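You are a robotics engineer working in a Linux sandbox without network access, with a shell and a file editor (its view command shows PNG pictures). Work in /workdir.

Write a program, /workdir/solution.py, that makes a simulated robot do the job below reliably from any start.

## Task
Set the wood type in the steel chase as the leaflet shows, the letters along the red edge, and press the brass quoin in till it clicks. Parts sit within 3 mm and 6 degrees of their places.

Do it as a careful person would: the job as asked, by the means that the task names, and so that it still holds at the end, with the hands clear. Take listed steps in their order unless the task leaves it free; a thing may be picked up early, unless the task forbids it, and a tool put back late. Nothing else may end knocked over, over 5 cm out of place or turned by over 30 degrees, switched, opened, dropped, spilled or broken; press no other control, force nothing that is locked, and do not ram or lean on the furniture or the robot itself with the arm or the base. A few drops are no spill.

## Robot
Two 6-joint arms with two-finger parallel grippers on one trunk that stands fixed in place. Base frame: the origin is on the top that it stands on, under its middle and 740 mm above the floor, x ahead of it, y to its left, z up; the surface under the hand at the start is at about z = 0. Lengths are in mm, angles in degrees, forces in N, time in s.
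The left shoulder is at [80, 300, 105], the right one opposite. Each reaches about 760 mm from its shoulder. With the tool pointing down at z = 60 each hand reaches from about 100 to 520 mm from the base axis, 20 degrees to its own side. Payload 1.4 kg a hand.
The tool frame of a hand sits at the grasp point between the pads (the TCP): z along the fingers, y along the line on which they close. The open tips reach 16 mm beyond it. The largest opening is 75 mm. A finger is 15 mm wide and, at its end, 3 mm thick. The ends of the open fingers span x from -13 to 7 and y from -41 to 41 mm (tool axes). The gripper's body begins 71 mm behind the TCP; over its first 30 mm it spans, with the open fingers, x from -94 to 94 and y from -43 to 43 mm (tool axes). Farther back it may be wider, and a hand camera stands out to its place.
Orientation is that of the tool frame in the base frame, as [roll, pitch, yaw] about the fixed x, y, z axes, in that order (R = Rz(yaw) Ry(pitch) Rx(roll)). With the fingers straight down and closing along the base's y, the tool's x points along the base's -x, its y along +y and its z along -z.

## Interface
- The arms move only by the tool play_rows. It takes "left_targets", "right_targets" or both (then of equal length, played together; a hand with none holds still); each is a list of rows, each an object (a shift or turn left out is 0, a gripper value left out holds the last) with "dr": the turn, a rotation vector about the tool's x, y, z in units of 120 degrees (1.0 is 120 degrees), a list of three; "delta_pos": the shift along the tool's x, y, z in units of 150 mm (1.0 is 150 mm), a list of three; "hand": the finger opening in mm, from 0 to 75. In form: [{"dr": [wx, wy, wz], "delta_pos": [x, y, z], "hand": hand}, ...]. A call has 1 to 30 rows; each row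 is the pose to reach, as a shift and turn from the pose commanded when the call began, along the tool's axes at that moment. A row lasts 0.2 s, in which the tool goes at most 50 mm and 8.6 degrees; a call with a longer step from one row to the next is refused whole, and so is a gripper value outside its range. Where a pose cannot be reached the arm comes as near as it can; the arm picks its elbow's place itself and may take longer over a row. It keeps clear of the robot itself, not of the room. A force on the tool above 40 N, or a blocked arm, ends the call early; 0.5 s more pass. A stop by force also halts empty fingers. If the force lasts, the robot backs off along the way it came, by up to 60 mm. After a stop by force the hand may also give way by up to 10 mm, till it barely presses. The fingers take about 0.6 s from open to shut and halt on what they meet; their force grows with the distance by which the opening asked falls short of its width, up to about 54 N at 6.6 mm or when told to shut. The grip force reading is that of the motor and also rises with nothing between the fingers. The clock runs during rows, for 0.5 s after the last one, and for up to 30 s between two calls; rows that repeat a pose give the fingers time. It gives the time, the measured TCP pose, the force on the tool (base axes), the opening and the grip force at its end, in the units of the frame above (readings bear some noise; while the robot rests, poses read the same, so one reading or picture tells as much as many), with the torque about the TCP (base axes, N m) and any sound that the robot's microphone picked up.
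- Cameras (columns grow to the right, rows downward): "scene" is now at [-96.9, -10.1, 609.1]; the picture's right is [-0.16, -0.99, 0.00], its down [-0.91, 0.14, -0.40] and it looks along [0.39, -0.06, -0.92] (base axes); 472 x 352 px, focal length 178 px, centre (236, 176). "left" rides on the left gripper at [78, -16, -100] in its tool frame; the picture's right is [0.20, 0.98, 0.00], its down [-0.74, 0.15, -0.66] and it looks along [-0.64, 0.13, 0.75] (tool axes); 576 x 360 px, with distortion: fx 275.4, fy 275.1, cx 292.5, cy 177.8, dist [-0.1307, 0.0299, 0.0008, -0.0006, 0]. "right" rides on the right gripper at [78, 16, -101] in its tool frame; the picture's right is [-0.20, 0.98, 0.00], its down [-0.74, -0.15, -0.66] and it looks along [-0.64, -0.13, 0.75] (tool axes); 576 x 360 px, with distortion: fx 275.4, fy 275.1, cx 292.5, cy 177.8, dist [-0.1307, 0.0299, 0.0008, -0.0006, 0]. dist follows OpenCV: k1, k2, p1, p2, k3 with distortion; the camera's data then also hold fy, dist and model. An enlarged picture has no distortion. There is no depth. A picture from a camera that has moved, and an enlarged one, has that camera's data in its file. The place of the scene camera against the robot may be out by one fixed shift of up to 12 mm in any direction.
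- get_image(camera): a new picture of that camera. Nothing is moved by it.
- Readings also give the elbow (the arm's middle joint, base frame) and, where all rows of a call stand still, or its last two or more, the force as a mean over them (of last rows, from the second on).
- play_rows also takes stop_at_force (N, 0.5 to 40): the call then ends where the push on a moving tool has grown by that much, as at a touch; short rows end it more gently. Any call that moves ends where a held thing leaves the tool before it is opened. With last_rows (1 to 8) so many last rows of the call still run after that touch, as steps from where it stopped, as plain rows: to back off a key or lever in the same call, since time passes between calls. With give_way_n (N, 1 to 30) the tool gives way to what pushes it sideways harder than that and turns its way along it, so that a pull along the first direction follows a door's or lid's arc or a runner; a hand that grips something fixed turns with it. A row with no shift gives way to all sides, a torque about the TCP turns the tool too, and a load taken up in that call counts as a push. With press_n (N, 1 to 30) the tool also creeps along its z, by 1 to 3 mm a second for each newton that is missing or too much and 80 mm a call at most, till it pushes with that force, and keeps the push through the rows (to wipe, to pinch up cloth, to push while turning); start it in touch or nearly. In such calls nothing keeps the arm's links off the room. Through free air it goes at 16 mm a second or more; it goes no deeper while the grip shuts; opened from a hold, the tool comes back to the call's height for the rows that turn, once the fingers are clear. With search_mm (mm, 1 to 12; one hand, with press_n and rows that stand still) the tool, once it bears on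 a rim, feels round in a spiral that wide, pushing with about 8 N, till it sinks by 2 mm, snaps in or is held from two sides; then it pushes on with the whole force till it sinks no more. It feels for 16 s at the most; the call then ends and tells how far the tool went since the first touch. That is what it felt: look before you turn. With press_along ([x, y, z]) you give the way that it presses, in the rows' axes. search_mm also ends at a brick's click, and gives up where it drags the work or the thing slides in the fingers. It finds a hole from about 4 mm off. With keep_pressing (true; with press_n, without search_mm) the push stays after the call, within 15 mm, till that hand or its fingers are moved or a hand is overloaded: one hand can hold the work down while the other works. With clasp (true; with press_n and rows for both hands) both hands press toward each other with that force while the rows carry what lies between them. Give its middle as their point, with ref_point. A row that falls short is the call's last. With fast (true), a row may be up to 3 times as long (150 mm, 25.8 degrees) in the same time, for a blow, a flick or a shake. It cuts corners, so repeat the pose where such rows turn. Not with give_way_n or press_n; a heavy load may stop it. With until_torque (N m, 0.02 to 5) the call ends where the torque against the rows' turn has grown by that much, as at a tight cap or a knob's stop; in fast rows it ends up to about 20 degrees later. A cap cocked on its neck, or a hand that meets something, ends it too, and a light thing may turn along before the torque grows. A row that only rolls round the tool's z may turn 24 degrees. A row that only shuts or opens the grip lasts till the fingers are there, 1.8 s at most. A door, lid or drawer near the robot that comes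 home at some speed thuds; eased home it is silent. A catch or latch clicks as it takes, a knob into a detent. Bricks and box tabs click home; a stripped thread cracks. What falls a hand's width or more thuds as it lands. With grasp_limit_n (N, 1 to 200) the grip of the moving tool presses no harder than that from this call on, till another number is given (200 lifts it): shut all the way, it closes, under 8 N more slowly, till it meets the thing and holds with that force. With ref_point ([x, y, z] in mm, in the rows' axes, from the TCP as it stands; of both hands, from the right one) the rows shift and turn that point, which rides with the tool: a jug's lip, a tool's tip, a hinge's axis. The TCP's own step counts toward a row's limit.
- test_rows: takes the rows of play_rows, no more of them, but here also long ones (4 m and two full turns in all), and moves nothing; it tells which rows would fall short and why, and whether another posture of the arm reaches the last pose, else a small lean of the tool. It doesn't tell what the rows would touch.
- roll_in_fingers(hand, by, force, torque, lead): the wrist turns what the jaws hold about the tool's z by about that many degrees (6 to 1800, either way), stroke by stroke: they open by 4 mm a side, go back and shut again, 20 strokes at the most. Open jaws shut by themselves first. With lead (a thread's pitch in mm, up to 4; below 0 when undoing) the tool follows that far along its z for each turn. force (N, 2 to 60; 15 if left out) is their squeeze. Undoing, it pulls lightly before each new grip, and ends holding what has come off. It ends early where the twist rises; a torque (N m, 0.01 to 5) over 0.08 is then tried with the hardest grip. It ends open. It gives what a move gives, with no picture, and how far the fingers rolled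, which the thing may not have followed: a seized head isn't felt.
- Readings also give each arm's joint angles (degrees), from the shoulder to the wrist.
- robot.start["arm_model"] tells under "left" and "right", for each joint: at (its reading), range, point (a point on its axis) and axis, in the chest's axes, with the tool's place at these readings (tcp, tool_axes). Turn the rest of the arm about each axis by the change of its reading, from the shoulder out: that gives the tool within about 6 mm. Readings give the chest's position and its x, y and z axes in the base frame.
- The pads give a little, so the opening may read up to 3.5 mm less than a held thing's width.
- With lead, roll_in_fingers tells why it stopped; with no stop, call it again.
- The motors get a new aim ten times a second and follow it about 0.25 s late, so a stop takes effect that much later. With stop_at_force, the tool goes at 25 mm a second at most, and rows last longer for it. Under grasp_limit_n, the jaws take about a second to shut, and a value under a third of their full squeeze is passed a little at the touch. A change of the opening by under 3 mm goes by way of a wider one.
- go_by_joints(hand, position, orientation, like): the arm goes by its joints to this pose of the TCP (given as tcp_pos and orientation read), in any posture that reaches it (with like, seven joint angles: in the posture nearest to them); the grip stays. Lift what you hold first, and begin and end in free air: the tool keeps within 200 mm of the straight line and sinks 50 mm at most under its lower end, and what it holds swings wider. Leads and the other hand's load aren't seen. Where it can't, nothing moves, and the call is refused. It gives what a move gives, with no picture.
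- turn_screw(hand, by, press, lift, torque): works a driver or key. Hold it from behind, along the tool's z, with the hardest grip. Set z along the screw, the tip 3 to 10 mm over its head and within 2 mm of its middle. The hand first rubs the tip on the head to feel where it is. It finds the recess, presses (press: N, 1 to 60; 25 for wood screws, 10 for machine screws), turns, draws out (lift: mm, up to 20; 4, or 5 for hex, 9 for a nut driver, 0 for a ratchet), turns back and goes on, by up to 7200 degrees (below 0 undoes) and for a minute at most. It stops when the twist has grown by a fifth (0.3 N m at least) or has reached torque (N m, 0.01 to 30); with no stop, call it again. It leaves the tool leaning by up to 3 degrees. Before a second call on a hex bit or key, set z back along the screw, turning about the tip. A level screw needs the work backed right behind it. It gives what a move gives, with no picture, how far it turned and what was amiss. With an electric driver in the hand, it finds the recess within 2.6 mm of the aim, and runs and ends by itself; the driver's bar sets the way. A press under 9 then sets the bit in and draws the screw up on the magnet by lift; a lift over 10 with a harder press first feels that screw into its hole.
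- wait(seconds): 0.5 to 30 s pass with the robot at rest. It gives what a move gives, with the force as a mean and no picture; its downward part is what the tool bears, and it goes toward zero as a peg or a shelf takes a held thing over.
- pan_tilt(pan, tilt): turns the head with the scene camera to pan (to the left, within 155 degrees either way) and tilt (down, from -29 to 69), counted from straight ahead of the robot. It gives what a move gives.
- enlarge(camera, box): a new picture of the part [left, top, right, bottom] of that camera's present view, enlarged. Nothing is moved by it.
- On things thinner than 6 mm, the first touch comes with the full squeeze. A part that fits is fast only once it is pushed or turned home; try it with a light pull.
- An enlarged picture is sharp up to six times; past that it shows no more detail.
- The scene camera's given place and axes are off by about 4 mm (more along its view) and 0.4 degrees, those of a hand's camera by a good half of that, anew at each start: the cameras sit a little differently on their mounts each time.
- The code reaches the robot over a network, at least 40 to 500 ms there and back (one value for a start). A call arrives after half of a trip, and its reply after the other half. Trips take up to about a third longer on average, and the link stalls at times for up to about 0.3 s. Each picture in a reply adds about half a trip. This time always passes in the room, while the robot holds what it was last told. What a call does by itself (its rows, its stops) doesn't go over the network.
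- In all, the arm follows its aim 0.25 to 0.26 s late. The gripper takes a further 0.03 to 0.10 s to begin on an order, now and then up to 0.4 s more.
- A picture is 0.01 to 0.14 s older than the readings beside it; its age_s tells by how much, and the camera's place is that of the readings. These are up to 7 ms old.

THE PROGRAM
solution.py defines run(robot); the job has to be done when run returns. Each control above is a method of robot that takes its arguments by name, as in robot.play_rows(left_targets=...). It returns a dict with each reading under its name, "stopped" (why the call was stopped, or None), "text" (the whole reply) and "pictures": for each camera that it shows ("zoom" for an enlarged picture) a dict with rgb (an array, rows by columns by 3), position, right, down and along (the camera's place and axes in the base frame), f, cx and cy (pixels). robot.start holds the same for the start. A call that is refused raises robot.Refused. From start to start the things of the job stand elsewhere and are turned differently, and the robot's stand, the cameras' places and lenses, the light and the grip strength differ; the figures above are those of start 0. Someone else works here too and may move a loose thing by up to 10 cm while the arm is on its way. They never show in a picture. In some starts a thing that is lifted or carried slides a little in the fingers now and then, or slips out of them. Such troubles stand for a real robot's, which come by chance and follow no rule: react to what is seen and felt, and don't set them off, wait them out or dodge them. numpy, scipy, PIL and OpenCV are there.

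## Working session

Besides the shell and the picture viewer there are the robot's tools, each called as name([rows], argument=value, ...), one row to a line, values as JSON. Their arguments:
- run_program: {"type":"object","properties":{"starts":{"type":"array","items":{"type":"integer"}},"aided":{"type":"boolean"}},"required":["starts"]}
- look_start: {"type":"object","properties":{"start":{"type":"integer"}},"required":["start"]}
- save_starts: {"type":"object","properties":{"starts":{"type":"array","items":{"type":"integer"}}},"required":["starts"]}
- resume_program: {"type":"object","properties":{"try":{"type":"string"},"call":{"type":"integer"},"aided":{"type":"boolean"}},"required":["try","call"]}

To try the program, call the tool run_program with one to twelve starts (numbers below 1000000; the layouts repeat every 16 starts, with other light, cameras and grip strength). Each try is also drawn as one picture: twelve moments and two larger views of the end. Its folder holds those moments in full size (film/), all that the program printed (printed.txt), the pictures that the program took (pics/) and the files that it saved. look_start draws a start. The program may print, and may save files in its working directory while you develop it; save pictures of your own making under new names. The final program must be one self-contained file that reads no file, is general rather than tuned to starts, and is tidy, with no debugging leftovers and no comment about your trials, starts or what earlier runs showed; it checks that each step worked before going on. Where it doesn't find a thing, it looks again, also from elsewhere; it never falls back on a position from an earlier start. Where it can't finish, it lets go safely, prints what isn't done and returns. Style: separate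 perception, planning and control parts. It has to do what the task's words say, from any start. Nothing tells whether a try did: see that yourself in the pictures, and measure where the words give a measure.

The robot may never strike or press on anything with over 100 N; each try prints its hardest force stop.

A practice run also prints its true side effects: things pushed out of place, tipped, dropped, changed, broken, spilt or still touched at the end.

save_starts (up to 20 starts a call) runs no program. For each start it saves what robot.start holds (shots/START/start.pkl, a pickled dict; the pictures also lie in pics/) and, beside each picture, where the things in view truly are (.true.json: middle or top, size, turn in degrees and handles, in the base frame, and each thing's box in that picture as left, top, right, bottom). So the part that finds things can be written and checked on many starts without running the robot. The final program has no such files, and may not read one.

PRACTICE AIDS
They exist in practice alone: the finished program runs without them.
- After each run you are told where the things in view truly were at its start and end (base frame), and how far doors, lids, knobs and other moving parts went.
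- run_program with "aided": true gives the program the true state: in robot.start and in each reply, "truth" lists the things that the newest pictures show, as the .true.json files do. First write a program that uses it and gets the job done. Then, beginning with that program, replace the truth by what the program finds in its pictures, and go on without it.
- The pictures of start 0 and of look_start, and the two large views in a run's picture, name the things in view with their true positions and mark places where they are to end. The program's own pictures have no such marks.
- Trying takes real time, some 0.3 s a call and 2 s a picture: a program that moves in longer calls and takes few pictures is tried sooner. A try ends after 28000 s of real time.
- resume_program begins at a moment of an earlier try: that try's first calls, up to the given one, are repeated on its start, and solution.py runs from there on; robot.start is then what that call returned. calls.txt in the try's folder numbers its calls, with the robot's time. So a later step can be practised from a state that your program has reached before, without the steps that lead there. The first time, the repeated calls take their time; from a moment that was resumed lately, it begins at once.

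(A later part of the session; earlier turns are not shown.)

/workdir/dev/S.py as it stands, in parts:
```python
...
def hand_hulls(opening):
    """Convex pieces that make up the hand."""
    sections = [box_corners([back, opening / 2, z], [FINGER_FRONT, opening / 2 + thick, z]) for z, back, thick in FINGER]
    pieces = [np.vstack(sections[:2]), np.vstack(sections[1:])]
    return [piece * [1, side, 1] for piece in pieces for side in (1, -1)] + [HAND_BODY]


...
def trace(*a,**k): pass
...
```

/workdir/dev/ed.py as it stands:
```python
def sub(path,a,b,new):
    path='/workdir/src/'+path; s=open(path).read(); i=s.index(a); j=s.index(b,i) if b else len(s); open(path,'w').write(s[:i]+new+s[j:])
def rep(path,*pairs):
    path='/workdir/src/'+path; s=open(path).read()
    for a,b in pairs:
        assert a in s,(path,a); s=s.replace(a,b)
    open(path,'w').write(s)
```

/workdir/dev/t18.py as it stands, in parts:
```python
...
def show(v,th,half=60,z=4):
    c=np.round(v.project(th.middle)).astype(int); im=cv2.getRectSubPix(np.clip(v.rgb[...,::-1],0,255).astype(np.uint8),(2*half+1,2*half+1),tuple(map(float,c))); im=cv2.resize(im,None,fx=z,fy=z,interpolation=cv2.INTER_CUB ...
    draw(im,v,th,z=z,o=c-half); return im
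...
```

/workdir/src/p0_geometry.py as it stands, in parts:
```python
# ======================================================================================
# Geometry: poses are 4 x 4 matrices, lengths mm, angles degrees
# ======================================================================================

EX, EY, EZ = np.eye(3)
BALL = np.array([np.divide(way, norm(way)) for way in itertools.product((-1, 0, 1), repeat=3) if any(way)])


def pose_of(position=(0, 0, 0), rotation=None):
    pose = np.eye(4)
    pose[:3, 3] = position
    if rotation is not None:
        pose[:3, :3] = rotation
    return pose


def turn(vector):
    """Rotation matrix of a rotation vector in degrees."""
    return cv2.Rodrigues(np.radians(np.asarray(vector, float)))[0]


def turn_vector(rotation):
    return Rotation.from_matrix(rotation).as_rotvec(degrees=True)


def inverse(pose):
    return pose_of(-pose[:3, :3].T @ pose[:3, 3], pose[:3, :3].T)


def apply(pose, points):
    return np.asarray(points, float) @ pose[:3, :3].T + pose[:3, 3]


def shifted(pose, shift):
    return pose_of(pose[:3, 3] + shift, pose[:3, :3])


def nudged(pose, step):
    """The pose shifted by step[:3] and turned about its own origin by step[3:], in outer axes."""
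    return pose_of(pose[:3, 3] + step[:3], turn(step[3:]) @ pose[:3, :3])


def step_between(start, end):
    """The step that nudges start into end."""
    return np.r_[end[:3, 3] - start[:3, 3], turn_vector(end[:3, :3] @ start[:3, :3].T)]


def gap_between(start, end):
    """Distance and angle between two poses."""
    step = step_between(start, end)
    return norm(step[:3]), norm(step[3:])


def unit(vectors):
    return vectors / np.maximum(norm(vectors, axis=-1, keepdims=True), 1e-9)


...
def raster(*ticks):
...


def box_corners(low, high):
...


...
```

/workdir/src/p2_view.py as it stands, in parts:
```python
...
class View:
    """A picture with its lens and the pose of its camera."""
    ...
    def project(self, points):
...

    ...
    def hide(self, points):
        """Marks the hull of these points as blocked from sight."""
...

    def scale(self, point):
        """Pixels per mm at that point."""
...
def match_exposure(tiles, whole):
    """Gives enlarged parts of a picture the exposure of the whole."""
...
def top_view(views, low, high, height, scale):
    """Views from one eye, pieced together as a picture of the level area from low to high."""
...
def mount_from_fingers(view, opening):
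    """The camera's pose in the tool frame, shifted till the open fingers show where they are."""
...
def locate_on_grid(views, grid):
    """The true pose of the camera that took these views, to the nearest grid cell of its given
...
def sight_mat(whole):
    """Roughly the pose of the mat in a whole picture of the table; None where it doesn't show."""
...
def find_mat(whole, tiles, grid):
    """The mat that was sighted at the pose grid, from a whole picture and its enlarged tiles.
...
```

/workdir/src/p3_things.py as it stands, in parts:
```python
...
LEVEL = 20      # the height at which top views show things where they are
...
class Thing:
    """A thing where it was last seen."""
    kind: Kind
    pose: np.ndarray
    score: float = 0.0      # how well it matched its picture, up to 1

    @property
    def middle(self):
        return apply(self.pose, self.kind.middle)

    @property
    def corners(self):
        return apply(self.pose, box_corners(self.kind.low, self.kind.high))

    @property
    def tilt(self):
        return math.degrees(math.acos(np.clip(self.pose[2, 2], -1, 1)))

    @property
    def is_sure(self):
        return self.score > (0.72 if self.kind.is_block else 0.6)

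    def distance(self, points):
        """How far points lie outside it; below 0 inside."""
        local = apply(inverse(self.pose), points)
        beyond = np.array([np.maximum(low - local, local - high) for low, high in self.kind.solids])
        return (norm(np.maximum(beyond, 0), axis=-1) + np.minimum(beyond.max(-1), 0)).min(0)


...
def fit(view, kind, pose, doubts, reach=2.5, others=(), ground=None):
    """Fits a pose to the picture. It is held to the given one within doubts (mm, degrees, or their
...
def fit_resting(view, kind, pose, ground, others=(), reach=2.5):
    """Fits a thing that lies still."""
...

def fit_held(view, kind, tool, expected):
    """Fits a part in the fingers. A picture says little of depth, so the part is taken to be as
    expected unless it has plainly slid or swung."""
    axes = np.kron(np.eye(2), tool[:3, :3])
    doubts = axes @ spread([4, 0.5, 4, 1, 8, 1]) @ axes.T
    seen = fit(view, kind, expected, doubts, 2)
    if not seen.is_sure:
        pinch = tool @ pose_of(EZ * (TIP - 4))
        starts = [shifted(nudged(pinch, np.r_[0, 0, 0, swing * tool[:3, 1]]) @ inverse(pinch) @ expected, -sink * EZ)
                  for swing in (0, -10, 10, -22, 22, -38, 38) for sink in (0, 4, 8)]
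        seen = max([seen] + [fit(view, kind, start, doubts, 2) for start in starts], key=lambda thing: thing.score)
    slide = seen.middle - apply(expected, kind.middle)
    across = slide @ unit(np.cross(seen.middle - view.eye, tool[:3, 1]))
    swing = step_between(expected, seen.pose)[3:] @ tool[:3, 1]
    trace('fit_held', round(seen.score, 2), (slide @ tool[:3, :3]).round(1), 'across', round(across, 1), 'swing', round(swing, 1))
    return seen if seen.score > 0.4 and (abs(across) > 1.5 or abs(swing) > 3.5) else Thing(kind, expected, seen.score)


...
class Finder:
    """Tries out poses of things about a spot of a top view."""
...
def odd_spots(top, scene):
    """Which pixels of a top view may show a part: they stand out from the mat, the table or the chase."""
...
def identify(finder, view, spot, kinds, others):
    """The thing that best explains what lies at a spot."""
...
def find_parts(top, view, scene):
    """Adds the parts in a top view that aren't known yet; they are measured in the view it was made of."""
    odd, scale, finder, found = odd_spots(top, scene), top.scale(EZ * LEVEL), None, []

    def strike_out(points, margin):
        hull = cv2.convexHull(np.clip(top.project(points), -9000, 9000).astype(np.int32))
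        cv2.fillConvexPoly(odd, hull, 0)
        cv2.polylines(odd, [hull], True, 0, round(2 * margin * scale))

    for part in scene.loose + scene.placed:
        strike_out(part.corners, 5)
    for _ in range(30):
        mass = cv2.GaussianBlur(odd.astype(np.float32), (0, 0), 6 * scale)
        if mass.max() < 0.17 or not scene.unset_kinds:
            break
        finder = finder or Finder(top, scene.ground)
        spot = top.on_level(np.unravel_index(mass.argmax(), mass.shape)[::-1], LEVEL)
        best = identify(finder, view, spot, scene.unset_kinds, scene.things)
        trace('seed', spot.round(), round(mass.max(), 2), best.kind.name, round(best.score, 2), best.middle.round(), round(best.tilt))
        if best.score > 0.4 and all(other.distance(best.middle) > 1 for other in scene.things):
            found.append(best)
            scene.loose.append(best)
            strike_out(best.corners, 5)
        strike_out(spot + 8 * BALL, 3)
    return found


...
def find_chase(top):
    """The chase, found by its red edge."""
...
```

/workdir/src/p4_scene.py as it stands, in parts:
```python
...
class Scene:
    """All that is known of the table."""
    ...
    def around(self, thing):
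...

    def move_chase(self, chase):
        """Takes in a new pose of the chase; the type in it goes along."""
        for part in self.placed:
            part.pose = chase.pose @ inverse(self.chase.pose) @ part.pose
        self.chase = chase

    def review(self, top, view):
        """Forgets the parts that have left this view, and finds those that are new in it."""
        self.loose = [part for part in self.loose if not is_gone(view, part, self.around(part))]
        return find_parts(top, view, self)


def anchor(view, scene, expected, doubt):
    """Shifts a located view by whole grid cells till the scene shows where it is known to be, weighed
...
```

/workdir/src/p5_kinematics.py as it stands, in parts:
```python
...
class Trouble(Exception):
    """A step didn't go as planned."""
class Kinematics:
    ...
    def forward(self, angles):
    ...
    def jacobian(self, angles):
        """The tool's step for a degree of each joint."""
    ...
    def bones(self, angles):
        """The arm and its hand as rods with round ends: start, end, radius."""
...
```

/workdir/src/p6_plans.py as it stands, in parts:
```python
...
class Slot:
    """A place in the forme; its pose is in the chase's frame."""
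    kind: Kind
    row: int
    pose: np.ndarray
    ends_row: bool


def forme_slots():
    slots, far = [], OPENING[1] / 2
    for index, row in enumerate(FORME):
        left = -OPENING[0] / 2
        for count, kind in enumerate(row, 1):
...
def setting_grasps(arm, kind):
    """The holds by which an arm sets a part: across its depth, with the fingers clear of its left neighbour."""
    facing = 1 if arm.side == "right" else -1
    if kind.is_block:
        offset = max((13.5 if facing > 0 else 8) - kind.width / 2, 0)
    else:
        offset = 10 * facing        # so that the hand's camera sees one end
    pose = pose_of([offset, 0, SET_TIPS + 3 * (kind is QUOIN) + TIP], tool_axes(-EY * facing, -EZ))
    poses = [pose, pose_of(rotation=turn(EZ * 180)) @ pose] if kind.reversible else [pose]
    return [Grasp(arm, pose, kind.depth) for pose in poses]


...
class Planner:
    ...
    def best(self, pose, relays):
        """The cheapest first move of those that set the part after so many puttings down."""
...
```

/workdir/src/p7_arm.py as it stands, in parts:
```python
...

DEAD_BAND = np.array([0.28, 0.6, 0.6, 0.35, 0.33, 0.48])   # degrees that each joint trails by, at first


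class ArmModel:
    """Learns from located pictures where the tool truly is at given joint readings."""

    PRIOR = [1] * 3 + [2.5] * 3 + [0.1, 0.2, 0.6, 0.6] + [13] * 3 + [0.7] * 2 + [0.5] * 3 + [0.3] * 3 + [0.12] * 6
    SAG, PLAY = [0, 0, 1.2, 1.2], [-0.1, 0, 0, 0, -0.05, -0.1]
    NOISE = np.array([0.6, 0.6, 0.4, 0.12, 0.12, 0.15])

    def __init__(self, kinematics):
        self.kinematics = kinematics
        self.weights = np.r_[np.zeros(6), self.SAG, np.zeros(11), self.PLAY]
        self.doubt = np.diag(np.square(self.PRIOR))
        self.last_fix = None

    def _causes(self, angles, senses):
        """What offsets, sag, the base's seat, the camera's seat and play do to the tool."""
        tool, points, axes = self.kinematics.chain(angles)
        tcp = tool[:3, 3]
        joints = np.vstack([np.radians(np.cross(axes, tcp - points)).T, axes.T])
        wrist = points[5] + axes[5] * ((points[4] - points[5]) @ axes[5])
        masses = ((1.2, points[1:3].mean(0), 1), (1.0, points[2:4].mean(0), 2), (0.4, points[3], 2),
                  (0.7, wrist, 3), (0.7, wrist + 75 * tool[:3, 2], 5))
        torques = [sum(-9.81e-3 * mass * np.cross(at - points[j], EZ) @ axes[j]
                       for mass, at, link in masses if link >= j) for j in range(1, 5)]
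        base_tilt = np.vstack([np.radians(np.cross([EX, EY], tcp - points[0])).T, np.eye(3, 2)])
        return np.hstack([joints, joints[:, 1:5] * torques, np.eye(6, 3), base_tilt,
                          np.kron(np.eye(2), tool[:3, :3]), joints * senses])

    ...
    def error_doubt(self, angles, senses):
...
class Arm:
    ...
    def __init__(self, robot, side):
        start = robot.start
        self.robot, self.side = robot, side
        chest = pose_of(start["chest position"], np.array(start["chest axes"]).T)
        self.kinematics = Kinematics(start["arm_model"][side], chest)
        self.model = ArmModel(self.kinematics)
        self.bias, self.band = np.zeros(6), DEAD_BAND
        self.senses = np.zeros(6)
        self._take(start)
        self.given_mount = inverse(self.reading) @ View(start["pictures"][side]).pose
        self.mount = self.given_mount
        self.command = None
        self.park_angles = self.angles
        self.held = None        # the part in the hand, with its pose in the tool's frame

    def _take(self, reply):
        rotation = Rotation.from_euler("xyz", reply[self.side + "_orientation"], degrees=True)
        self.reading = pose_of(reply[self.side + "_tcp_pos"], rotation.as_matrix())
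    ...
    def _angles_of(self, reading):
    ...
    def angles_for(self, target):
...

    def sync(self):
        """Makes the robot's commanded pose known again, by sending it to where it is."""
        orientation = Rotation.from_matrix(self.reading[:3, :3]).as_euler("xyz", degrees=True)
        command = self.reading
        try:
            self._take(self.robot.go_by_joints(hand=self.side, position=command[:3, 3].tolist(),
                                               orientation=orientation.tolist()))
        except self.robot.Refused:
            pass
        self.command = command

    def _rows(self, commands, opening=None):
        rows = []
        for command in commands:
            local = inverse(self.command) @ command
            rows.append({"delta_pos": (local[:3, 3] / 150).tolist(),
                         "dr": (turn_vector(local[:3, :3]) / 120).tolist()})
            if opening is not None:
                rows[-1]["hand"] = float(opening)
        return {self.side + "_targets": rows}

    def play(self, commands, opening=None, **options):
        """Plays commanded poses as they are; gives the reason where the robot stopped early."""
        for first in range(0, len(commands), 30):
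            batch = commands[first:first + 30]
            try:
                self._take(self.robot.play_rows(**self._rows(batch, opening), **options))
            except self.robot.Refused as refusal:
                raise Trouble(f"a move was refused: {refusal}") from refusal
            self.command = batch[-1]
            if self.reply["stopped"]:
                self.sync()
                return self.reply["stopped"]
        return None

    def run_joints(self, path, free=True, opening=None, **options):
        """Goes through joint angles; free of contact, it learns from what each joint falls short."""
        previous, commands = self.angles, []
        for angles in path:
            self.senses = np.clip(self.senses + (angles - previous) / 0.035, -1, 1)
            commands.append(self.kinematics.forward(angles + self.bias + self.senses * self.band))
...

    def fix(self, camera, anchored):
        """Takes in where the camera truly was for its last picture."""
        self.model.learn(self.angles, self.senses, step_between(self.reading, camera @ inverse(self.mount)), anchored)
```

```bash
cd /workdir; grep chase runs/013_start3/trace.txt | cut -c1-70 | head -40 | awk '{print $3}' | tr '\n' ' '; python3 - <<'E'
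import sys; sys.path.insert(0,'dev')
from ed import *
rep('p7_arm.py',('''    def __init__(self, kinematics):
        self.kinematics = kinematics
        self.weights''','''    def __init__(self, kinematics):
        self.kinematics = kinematics
        self.weights'''),
('''        joints = np.vstack([np.radians(np.cross(axes, tcp - points)).T, axes.T])
''','''        joints = np.vstack([np.radians(np.cross(axes, tcp - points)).T, axes.T])
'''),
('''at first

''','''at first
HEAVY = np.array([0, 1, 1, 0, 0, 0], bool)      # joints that stick, and then move by a jerk


def take_picture(robot, camera, box=None):
    if box is None:
        return View(robot.get_image(camera=camera)["pictures"][camera])
    return View(robot.enlarge(camera=camera, box=[int(edge) for edge in box])["pictures"]["zoom"])

'''),
('''        self.robot, self.side = robot, side
''','''        self.robot, self.side, self.outward = robot, side, 1 if side == "left" else -1
'''),
('''        self.command = None
        self.park_angles = self.angles
        self.held = None        # the part in the hand, with its pose in the tool's frame
''','''        self.held = None        # the part in the hand, with its pose in the tool's frame
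        self.command = self.reading         # the pose that the robot was last told
        self.aim = self.goal = self.angles  # that pose's joint angles, and those it is meant to bring about
'''))
sub('p7_arm.py','    def sync(self):','    def fix(self','''    def sync(self):
        """Makes the robot's commanded pose known again, by sending it to where it is."""
        orientation = Rotation.from_matrix(self.reading[:3, :3]).as_euler("xyz", degrees=True)
        self.command = self.reading
        self.aim = self.goal = self.angles
        try:
            self._take(self.robot.go_by_joints(hand=self.side, position=self.command[:3, 3].tolist(),
                                               orientation=orientation.tolist()))
        except self.robot.Refused as refusal:
            trace('sync refused', refusal)
            pass

    def _rows(self, commands, opening):
        rows = []
        for command in commands:
            local = inverse(self.command) @ command
            rows.append({"delta_pos": (local[:3, 3] / 150).tolist(),
                         "dr": (turn_vector(local[:3, :3]) / 120).tolist()})
            if opening is not None:
                rows[-1]["hand"] = float(opening)
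        return {self.side + "_targets": rows}

    def reaches(self, target, opening):
        """Whether the robot can go to a true pose without meeting itself."""
        command = self.kinematics.forward(self.angles_for(target))
        return "short" not in self.robot.test_rows(**self._rows([command], opening))["text"]

    def play(self, commands, opening=None):
        """Plays commanded poses, and checks that nothing stopped them and that the part is still held."""
        commands = [pose for start, end in zip([self.command, *commands], commands) for pose in line(start, end, 46, 8)]
        for first in range(0, len(commands), 30):
            batch = commands[first:first + 30]
            try:
                self._take(self.robot.play_rows(**self._rows(batch, opening)))
            except self.robot.Refused as refusal:
                raise Trouble(f"a move was refused: {refusal}") from refusal
            self.command, stopped = batch[-1], self.reply["stopped"]
            if stopped or "short" in self.reply["text"]:
                trace('STOP', self.reply['text'])
                self.sync()
            if self.held and self.opening < np.ptp(self.held.corners[:, 1]) / 2:
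                name, self.held = self.held.kind.name, None
                raise Trouble(f"the {name} slipped out of the {self.side} hand")
            if self.command is not batch[-1]:
                raise Trouble(f"the {self.side} arm was stopped: {stopped or 'out of reach'}")

    def run_joints(self, path, free=True, opening=None):
        """Goes through joint angles; free of contact, it learns from what each joint falls short."""
        start = previous = self.angles if free else self.goal
        commands = []
        for angles in path:
            self.senses = np.clip(self.senses + (angles - previous) / 0.035, -1, 1)
            self.aim = np.where(angles == previous, self.aim, angles + self.bias + self.senses * self.band)
            commands.append(self.kinematics.forward(self.aim))
            previous = angles
        self.goal = path[-1]
        self.play(commands + commands[-1:], opening)
        if free:
            telling = (self.goal != start) & (~HEAVY | (np.abs(self.angles - start) > 0.3))
            short = np.clip(self.goal - self.angles, -0.25, 0.25) * telling
            self.bias = np.clip(self.bias + 0.55 * short, -DEAD_BAND, DEAD_BAND)
            self.band = np.clip(self.band + 0.15 * short * self.senses, 0.5 * DEAD_BAND, 1.6 * DEAD_BAND)

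    def glide(self, *targets, pace=12, free=True, opening=None):
        """Goes in straight lines through true poses, at pace mm a row. Where the way isn't free, they
        may lie beyond what the tool meets; it then pushes like a spring."""
        stops = [self.kinematics.forward(angles)
                 for angles in (self.angles if free else self.goal, *map(self.angles_for, targets))]
        self.run_joints([self._angles_of(pose) for start, end in zip(stops, stops[1:])
                         for pose in line(start, end, pace, min(pace / 2, 6))], free, opening)

    def _trim(self, step):
        """Makes a small step with the light joints alone."""
        weights, change = np.array([3, 3, 1, 2, 2, 4]), np.zeros(6)
        slope = self.kinematics.jacobian(self.angles)[:, ~HEAVY]
        change[~HEAVY] = np.linalg.lstsq(slope * weights[:, None], step * weights, rcond=None)[0]
        self.run_joints([self.angles + change * (np.abs(change) > 0.04)])

    def settle(self, target, tolerance=0.8, pace=12):
        """Goes to a true pose and trims what is left; gives the distance that remains."""
        self.glide(target, pace=pace)
        for _ in range(4):
            step = step_between(self.pose, target)
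            if norm(step[:2]) > 2.5 + tolerance or abs(step[2]) > 0.6 + tolerance:
                self.glide(target, pace=pace)
            elif norm(step[:2]) > tolerance or norm(step[3:]) > 0.4 + tolerance:
                self._trim(step)
            else:
                break
        trace('   settle', _, step_between(target, self.pose).round(1))
        return gap_between(self.pose, target)[0]

    def relax(self):
        """Stops pushing."""
        self.goal, self.aim = self.angles, self.angles + self.bias
        self.play([self.kinematics.forward(self.aim)])

    def grip(self, opening):
        self.play([self.command], opening)

    def view(self):
        """A picture by this hand's camera, posed where the camera is thought to be."""
        view = take_picture(self.robot, self.side)
        self.reading = view.pose @ inverse(self.given_mount)
        view.pose = self.pose @ self.mount
        return view

''')
rep('p0_geometry.py',('''def unit(vectors):''','''def line(start, end, distance, angle):
    """Poses from start (left out) to end, at most that distance and angle apart."""
    step = step_between(start, end)
    count = math.ceil(max(norm(step[:3]) / distance, norm(step[3:]) / angle, 1))
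    return [nudged(start, step * k / count) for k in range(1, count)] + [end]


def unit(vectors):'''))
rep('p6_plans.py',('''    ends_row: bool
''','''    ends_row: bool

    def offset(self, part, chase):
        """The step from the slot to a part, in the chase's axes."""
        pose = inverse(chase.pose) @ part.pose
        return step_between(self.pose, pose @ HALF_TURN if self.kind.reversible and pose[0, 0] < 0 else pose)
'''),('''    facing = 1 if arm.side == "right" else -1
    if kind.is_block:''','''    facing = -arm.outward
    if kind.is_block:'''),('pose_of(rotation=turn(EZ * 180)) @ pose','HALF_TURN @ pose'))
rep('p0_geometry.py',('''

def pose_of''','''HALF_TURN = np.diag([-1.0, -1, 1, 1])


def pose_of'''))
open('src/p8_eyes.py','w').write('''# ======================================================================================
# Control: taking pictures, and keeping the scene and the arms' models up to date
# ======================================================================================


class Eyes:
    """Looks through the head's camera and those of the hands."""

    SHARP = 1.7     # pixels per mm that it takes to tell the parts apart

    def __init__(self, robot, arms):
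        self.robot, self.arms = robot, arms
        self.scene = None
        self.head = None        # the true pose of the scene camera

    def _enlarged(self, camera, whole, corner, size):
        view = take_picture(self.robot, camera, [*corner, *(corner + size)])
        view.pose = whole.pose
        match_exposure([view], whole)
        return view

    def _tiles(self, camera, whole, points):
        """Enlarged pictures that cover some points of a whole one."""
        pixels = np.clip(whole.project(points), 0, whole.size)
        size = np.round(whole.size / np.clip(self.SHARP / whole.scale(points.mean(0)), 1, 6))
        low = np.minimum(pixels.min(0), whole.size - size)
        high = np.maximum(pixels.max(0) - size, low)
        counts = np.ceil((high - low) / (size - 2)).astype(int) + 1
        return [self._enlarged(camera, whole, corner, size) for corner in raster(*map(np.linspace, low, high, counts))]

    def _hide_arms(self, view):
        for arm in self.arms:
            for start, end, radius in arm.kinematics.bones(arm.angles):
                view.hide(np.vstack([start + BALL * (radius + 10), end + BALL * (radius + 10)]))

    def _hide_hand(self, arm, view, with_part=True):
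        tool = view.pose @ inverse(arm.mount)
        for hull in hand_hulls(arm.opening):
            view.hide(apply(tool, hull))
        if with_part and arm.held:
            view.hide((apply(tool, arm.held.corners)[:, None] + 2 * BALL).reshape(-1, 3))

    def survey(self):
        """Goes over the whole table with the scene camera."""
        whole = take_picture(self.robot, "scene")
        if self.scene:
            whole.pose = self.head
        self._hide_arms(whole)
        mat = self.scene.mat.pose if self.scene else sight_mat(whole)
        if mat is None:
            return
        low, high = (0, mat[1, 3] - 500), (TABLE[1][0], mat[1, 3] + 500)
        tiles = self._tiles("scene", whole, box_corners([*low, 0], [*high, 30]))
        for tile in tiles:
            self._hide_arms(tile)
        if not self.scene:
            mat = find_mat(whole, tiles, mat)
            if mat is None:
                return
            self.scene, self.head = Scene(mat), whole.pose
        top = top_view(tiles, low, high, LEVEL, 1.5)
        chase = find_chase(top)
        if chase and (not self.scene.chase or gap_between(chase.pose, self.scene.chase.pose)[0] > 3):
            self.scene.move_chase(chase)
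        if self.scene.chase:
            self.scene.review(top, top)
        trace('survey', len(tiles), [k.name for k in self.scene.missing], pic=(top, self.scene.things))

    def look(self, arm):
        """A picture by the arm's camera; where the mat shows, the arm learns its true pose from it."""
        view = arm.view()
        self._hide_hand(arm, view)
        expected, doubt = view.eye.copy(), arm.model.error_doubt(arm.angles, arm.senses)[:2, :2]
        camera = locate_on_grid([view], self.scene.mat.pose)
        if camera is not None:
            view.pose = camera
            anchored = anchor(view, self.scene, expected, doubt)
            arm.fix(view.pose, anchored)
        trace('look', arm.side, ((view.eye - expected).round(1), anchored) if camera is not None else 'NOT LOCATED')
        return view

    def zoom(self, arm, whole, points, with_part=True):
        """An enlarged picture of some points of the hand's last view."""
        pixels = whole.project(points)
        size = np.round(np.clip(max((np.ptp(pixels, axis=0) + 40) / whole.size), 0.25, 1) * whole.size)
        corner = np.clip((pixels.min(0) + pixels.max(0) - size) / 2, 0, whole.size - size)
        view = self._enlarged(arm.side, whole, corner, size)
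        view.cast = whole.cast
        self._hide_hand(arm, view, with_part)
        return view

    def _top(self, views, spot, reach):
        top = top_view(views, spot[:2] - reach, spot[:2] + reach, LEVEL, 1.5)
        top.cast = views[0].cast
        return top

    def review(self, whole, spot):
        """Brings the parts about a spot up to date."""
        self.scene.review(self._top([whole], spot, 130), whole)

    def scan(self, arm, spot):
        """Looks closely over the area about a spot."""
        whole = self.look(arm)
        tiles = self._tiles(arm.side, whole, spot + box_corners([-90, -90, 0], [90, 90, 0]))
        for tile in tiles:
            tile.cast = whole.cast
            self._hide_hand(arm, tile)
        top = self._top([whole, *tiles], spot, 130)
        self.scene.review(top, top)
        trace('scan', spot.round(), len(tiles), [k.name for k in self.scene.missing], pic=(top, self.scene.things))

    def find_fingers(self, arm):
        """Measures how the camera sits on the hand, by the open fingers; they need a plain background."""
        view = self.zoom(arm, arm.view(), apply(arm.pose, box_corners([0, -50, 0], [10, 50, 32])))
        view.pose = arm.given_mount
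        mount = mount_from_fingers(view, arm.opening)
        if mount is not None:
            arm.mount = mount
        trace('fingers', arm.side, None if mount is None else step_between(arm.given_mount, mount)[:3].round(1))
        return mount is not None

    def inspect(self, arm, part):
        """Measures a loose part from close by, and reviews what lies about it.
        Gives the part that is found in its place, if any."""
        scene, whole = self.scene, self.look(arm)
        scene.loose.remove(part)
        ground, others = scene.ground, scene.things
        view = self.zoom(arm, whole, part.corners)
        rough = fit_resting(whole, part.kind, part.pose, ground, others, 3)
        poses = [rough.pose, rough.pose @ HALF_TURN][:1 + (part.kind is S)]
        seen = max((fit_resting(view, part.kind, pose, ground, others, 1.2) for pose in poses), key=lambda thing: thing.score)
        trace('inspect', part.kind.name, round(seen.score, 2), step_between(part.pose, seen.pose).round(1), pic=(view, [seen]))
        if not seen.is_sure:
            finder = Finder(self._top([whole, view], part.middle, 110), ground)
            rival = identify(finder, whole, part.middle, scene.unset_kinds, others)
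            rival = max(rival, fit_resting(view, rival.kind, rival.pose, ground, others, 1.2), key=lambda thing: thing.score)
            trace('rival', rival.kind.name, round(rival.score, 2), step_between(part.pose, rival.pose).round(1), pic=(whole, [rival]))
            if rival.score > seen.score + 0.04:
                seen = rival
        if scene.admits(seen):
            scene.loose.append(seen)
        self.review(whole, part.middle)
        return seen if seen in scene.loose else None

    def measure_held(self, arm, whole):
        """Fits the part in the fingers anew."""
        tool = whole.pose @ inverse(arm.mount)
        view = self.zoom(arm, whole, apply(tool, arm.held.corners), with_part=False)
        seen = fit_held(view, arm.held.kind, tool, tool @ arm.held.pose)
        trace('held', seen.kind.name, round(seen.score, 2), arm.opening, pic=(view, [seen]))
        arm.held = replace(seen, pose=inverse(tool) @ seen.pose)

    def see_chase(self, arm):
        """Measures the chase anew; gives the picture."""
        scene, whole = self.scene, self.look(arm)
        seen = fit(whole, CHASE, scene.chase.pose, [3, 3, 0.01, 0.01, 0.01, 3], 2, scene.around(scene.chase))
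        trace('chase', round(seen.score, 2), step_between(scene.chase.pose, seen.pose).round(2), pic=(whole, [seen]))
        if seen.score < 0.45:
            seen = find_chase(self._top([whole], scene.chase.middle, 200))
            if seen is None:
                raise Trouble("the chase isn't where it was")
        scene.move_chase(seen)
        return whole

    def check(self, arm, part, slot):
        """Measures a part that was left in or near its slot; it is forgotten where it doesn't show."""
        scene, whole = self.scene, self.see_chase(arm)
        scene.loose.remove(part)
        view = self.zoom(arm, whole, part.corners)
        seen = fit_in_chase(view, part, scene.chase.pose @ slot.pose, scene.things)
        trace('check', part.kind.name, round(seen.score, 2), slot.offset(seen, scene.chase).round(1), pic=(view, [seen]))
        if seen.score > 0.42:
            scene.loose.append(seen)
        else:
            self.review(whole, part.middle)
''')
rep('p3_things.py',('''def fit_held(''','''def fit_in_chase(view, part, home, others):
    """Fits a part that was left on the chase's floor near the pose home, or that rides on something there."""
    x, y, _ = apply(inverse(home), part.pose[:3, 3])
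    starts = [home @ pose_of([x, near, 0]) for near in (y, y - 2.5, y + 2.5)]
    flat = max((fit(view, part.kind, start, [3, 3, 0.1, 0.2, 0.2, 4], 1.5, others) for start in starts),
               key=lambda thing: thing.score)
    raised = max((fit(view, part.kind, start, [3, 3, 4, 6, 6, 4], 2.5, others)
                  for start in (flat.pose, part.pose, shifted(flat.pose, 5 * EZ))), key=lambda thing: thing.score)
    trace('   flat/raised', round(flat.score, 2), round(raised.score, 2), step_between(flat.pose, raised.pose).round(1))
    return raised if raised.score > flat.score + 0.08 else flat


def fit_held('''),
('''        if best.score > 0.4 and all(other.distance(best.middle) > 1 for other in scene.things):
            found.append(best)
''','''        if scene.admits(best):
'''),('''odd, scale, finder, found = odd_spots(top, scene), top.scale(EZ * LEVEL), None, []''','''odd, scale, finder = odd_spots(top, scene), top.scale(EZ * LEVEL), None'''),
('''        strike_out(spot + 8 * BALL, 3)
    return found
''','''        strike_out(spot + 8 * BALL, 3)
'''))
rep('p4_scene.py',('''    def move_chase(self''','''    def admits(self, part):
        """Whether a sighting is good enough to go by, and isn't of a thing already known."""
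        return part.score > 0.4 and all(other.distance(part.middle) > 1 for other in self.things)

    def move_chase(self'''),('return find_parts(top, view, self)','find_parts(top, view, self)'),
('''    @property
    def unset_kinds''','''    @property
    def unset_kinds'''))
E
```

```text
0.65 0.71 0.7 0.68 0.69 0.67 0.74 0.75 0.78 0.75 0.72 0.75 0.72 0.76 0.69 0.7 0.69 0.71 0.69 0.74 0.71 0.65 0.63 0.66 
```

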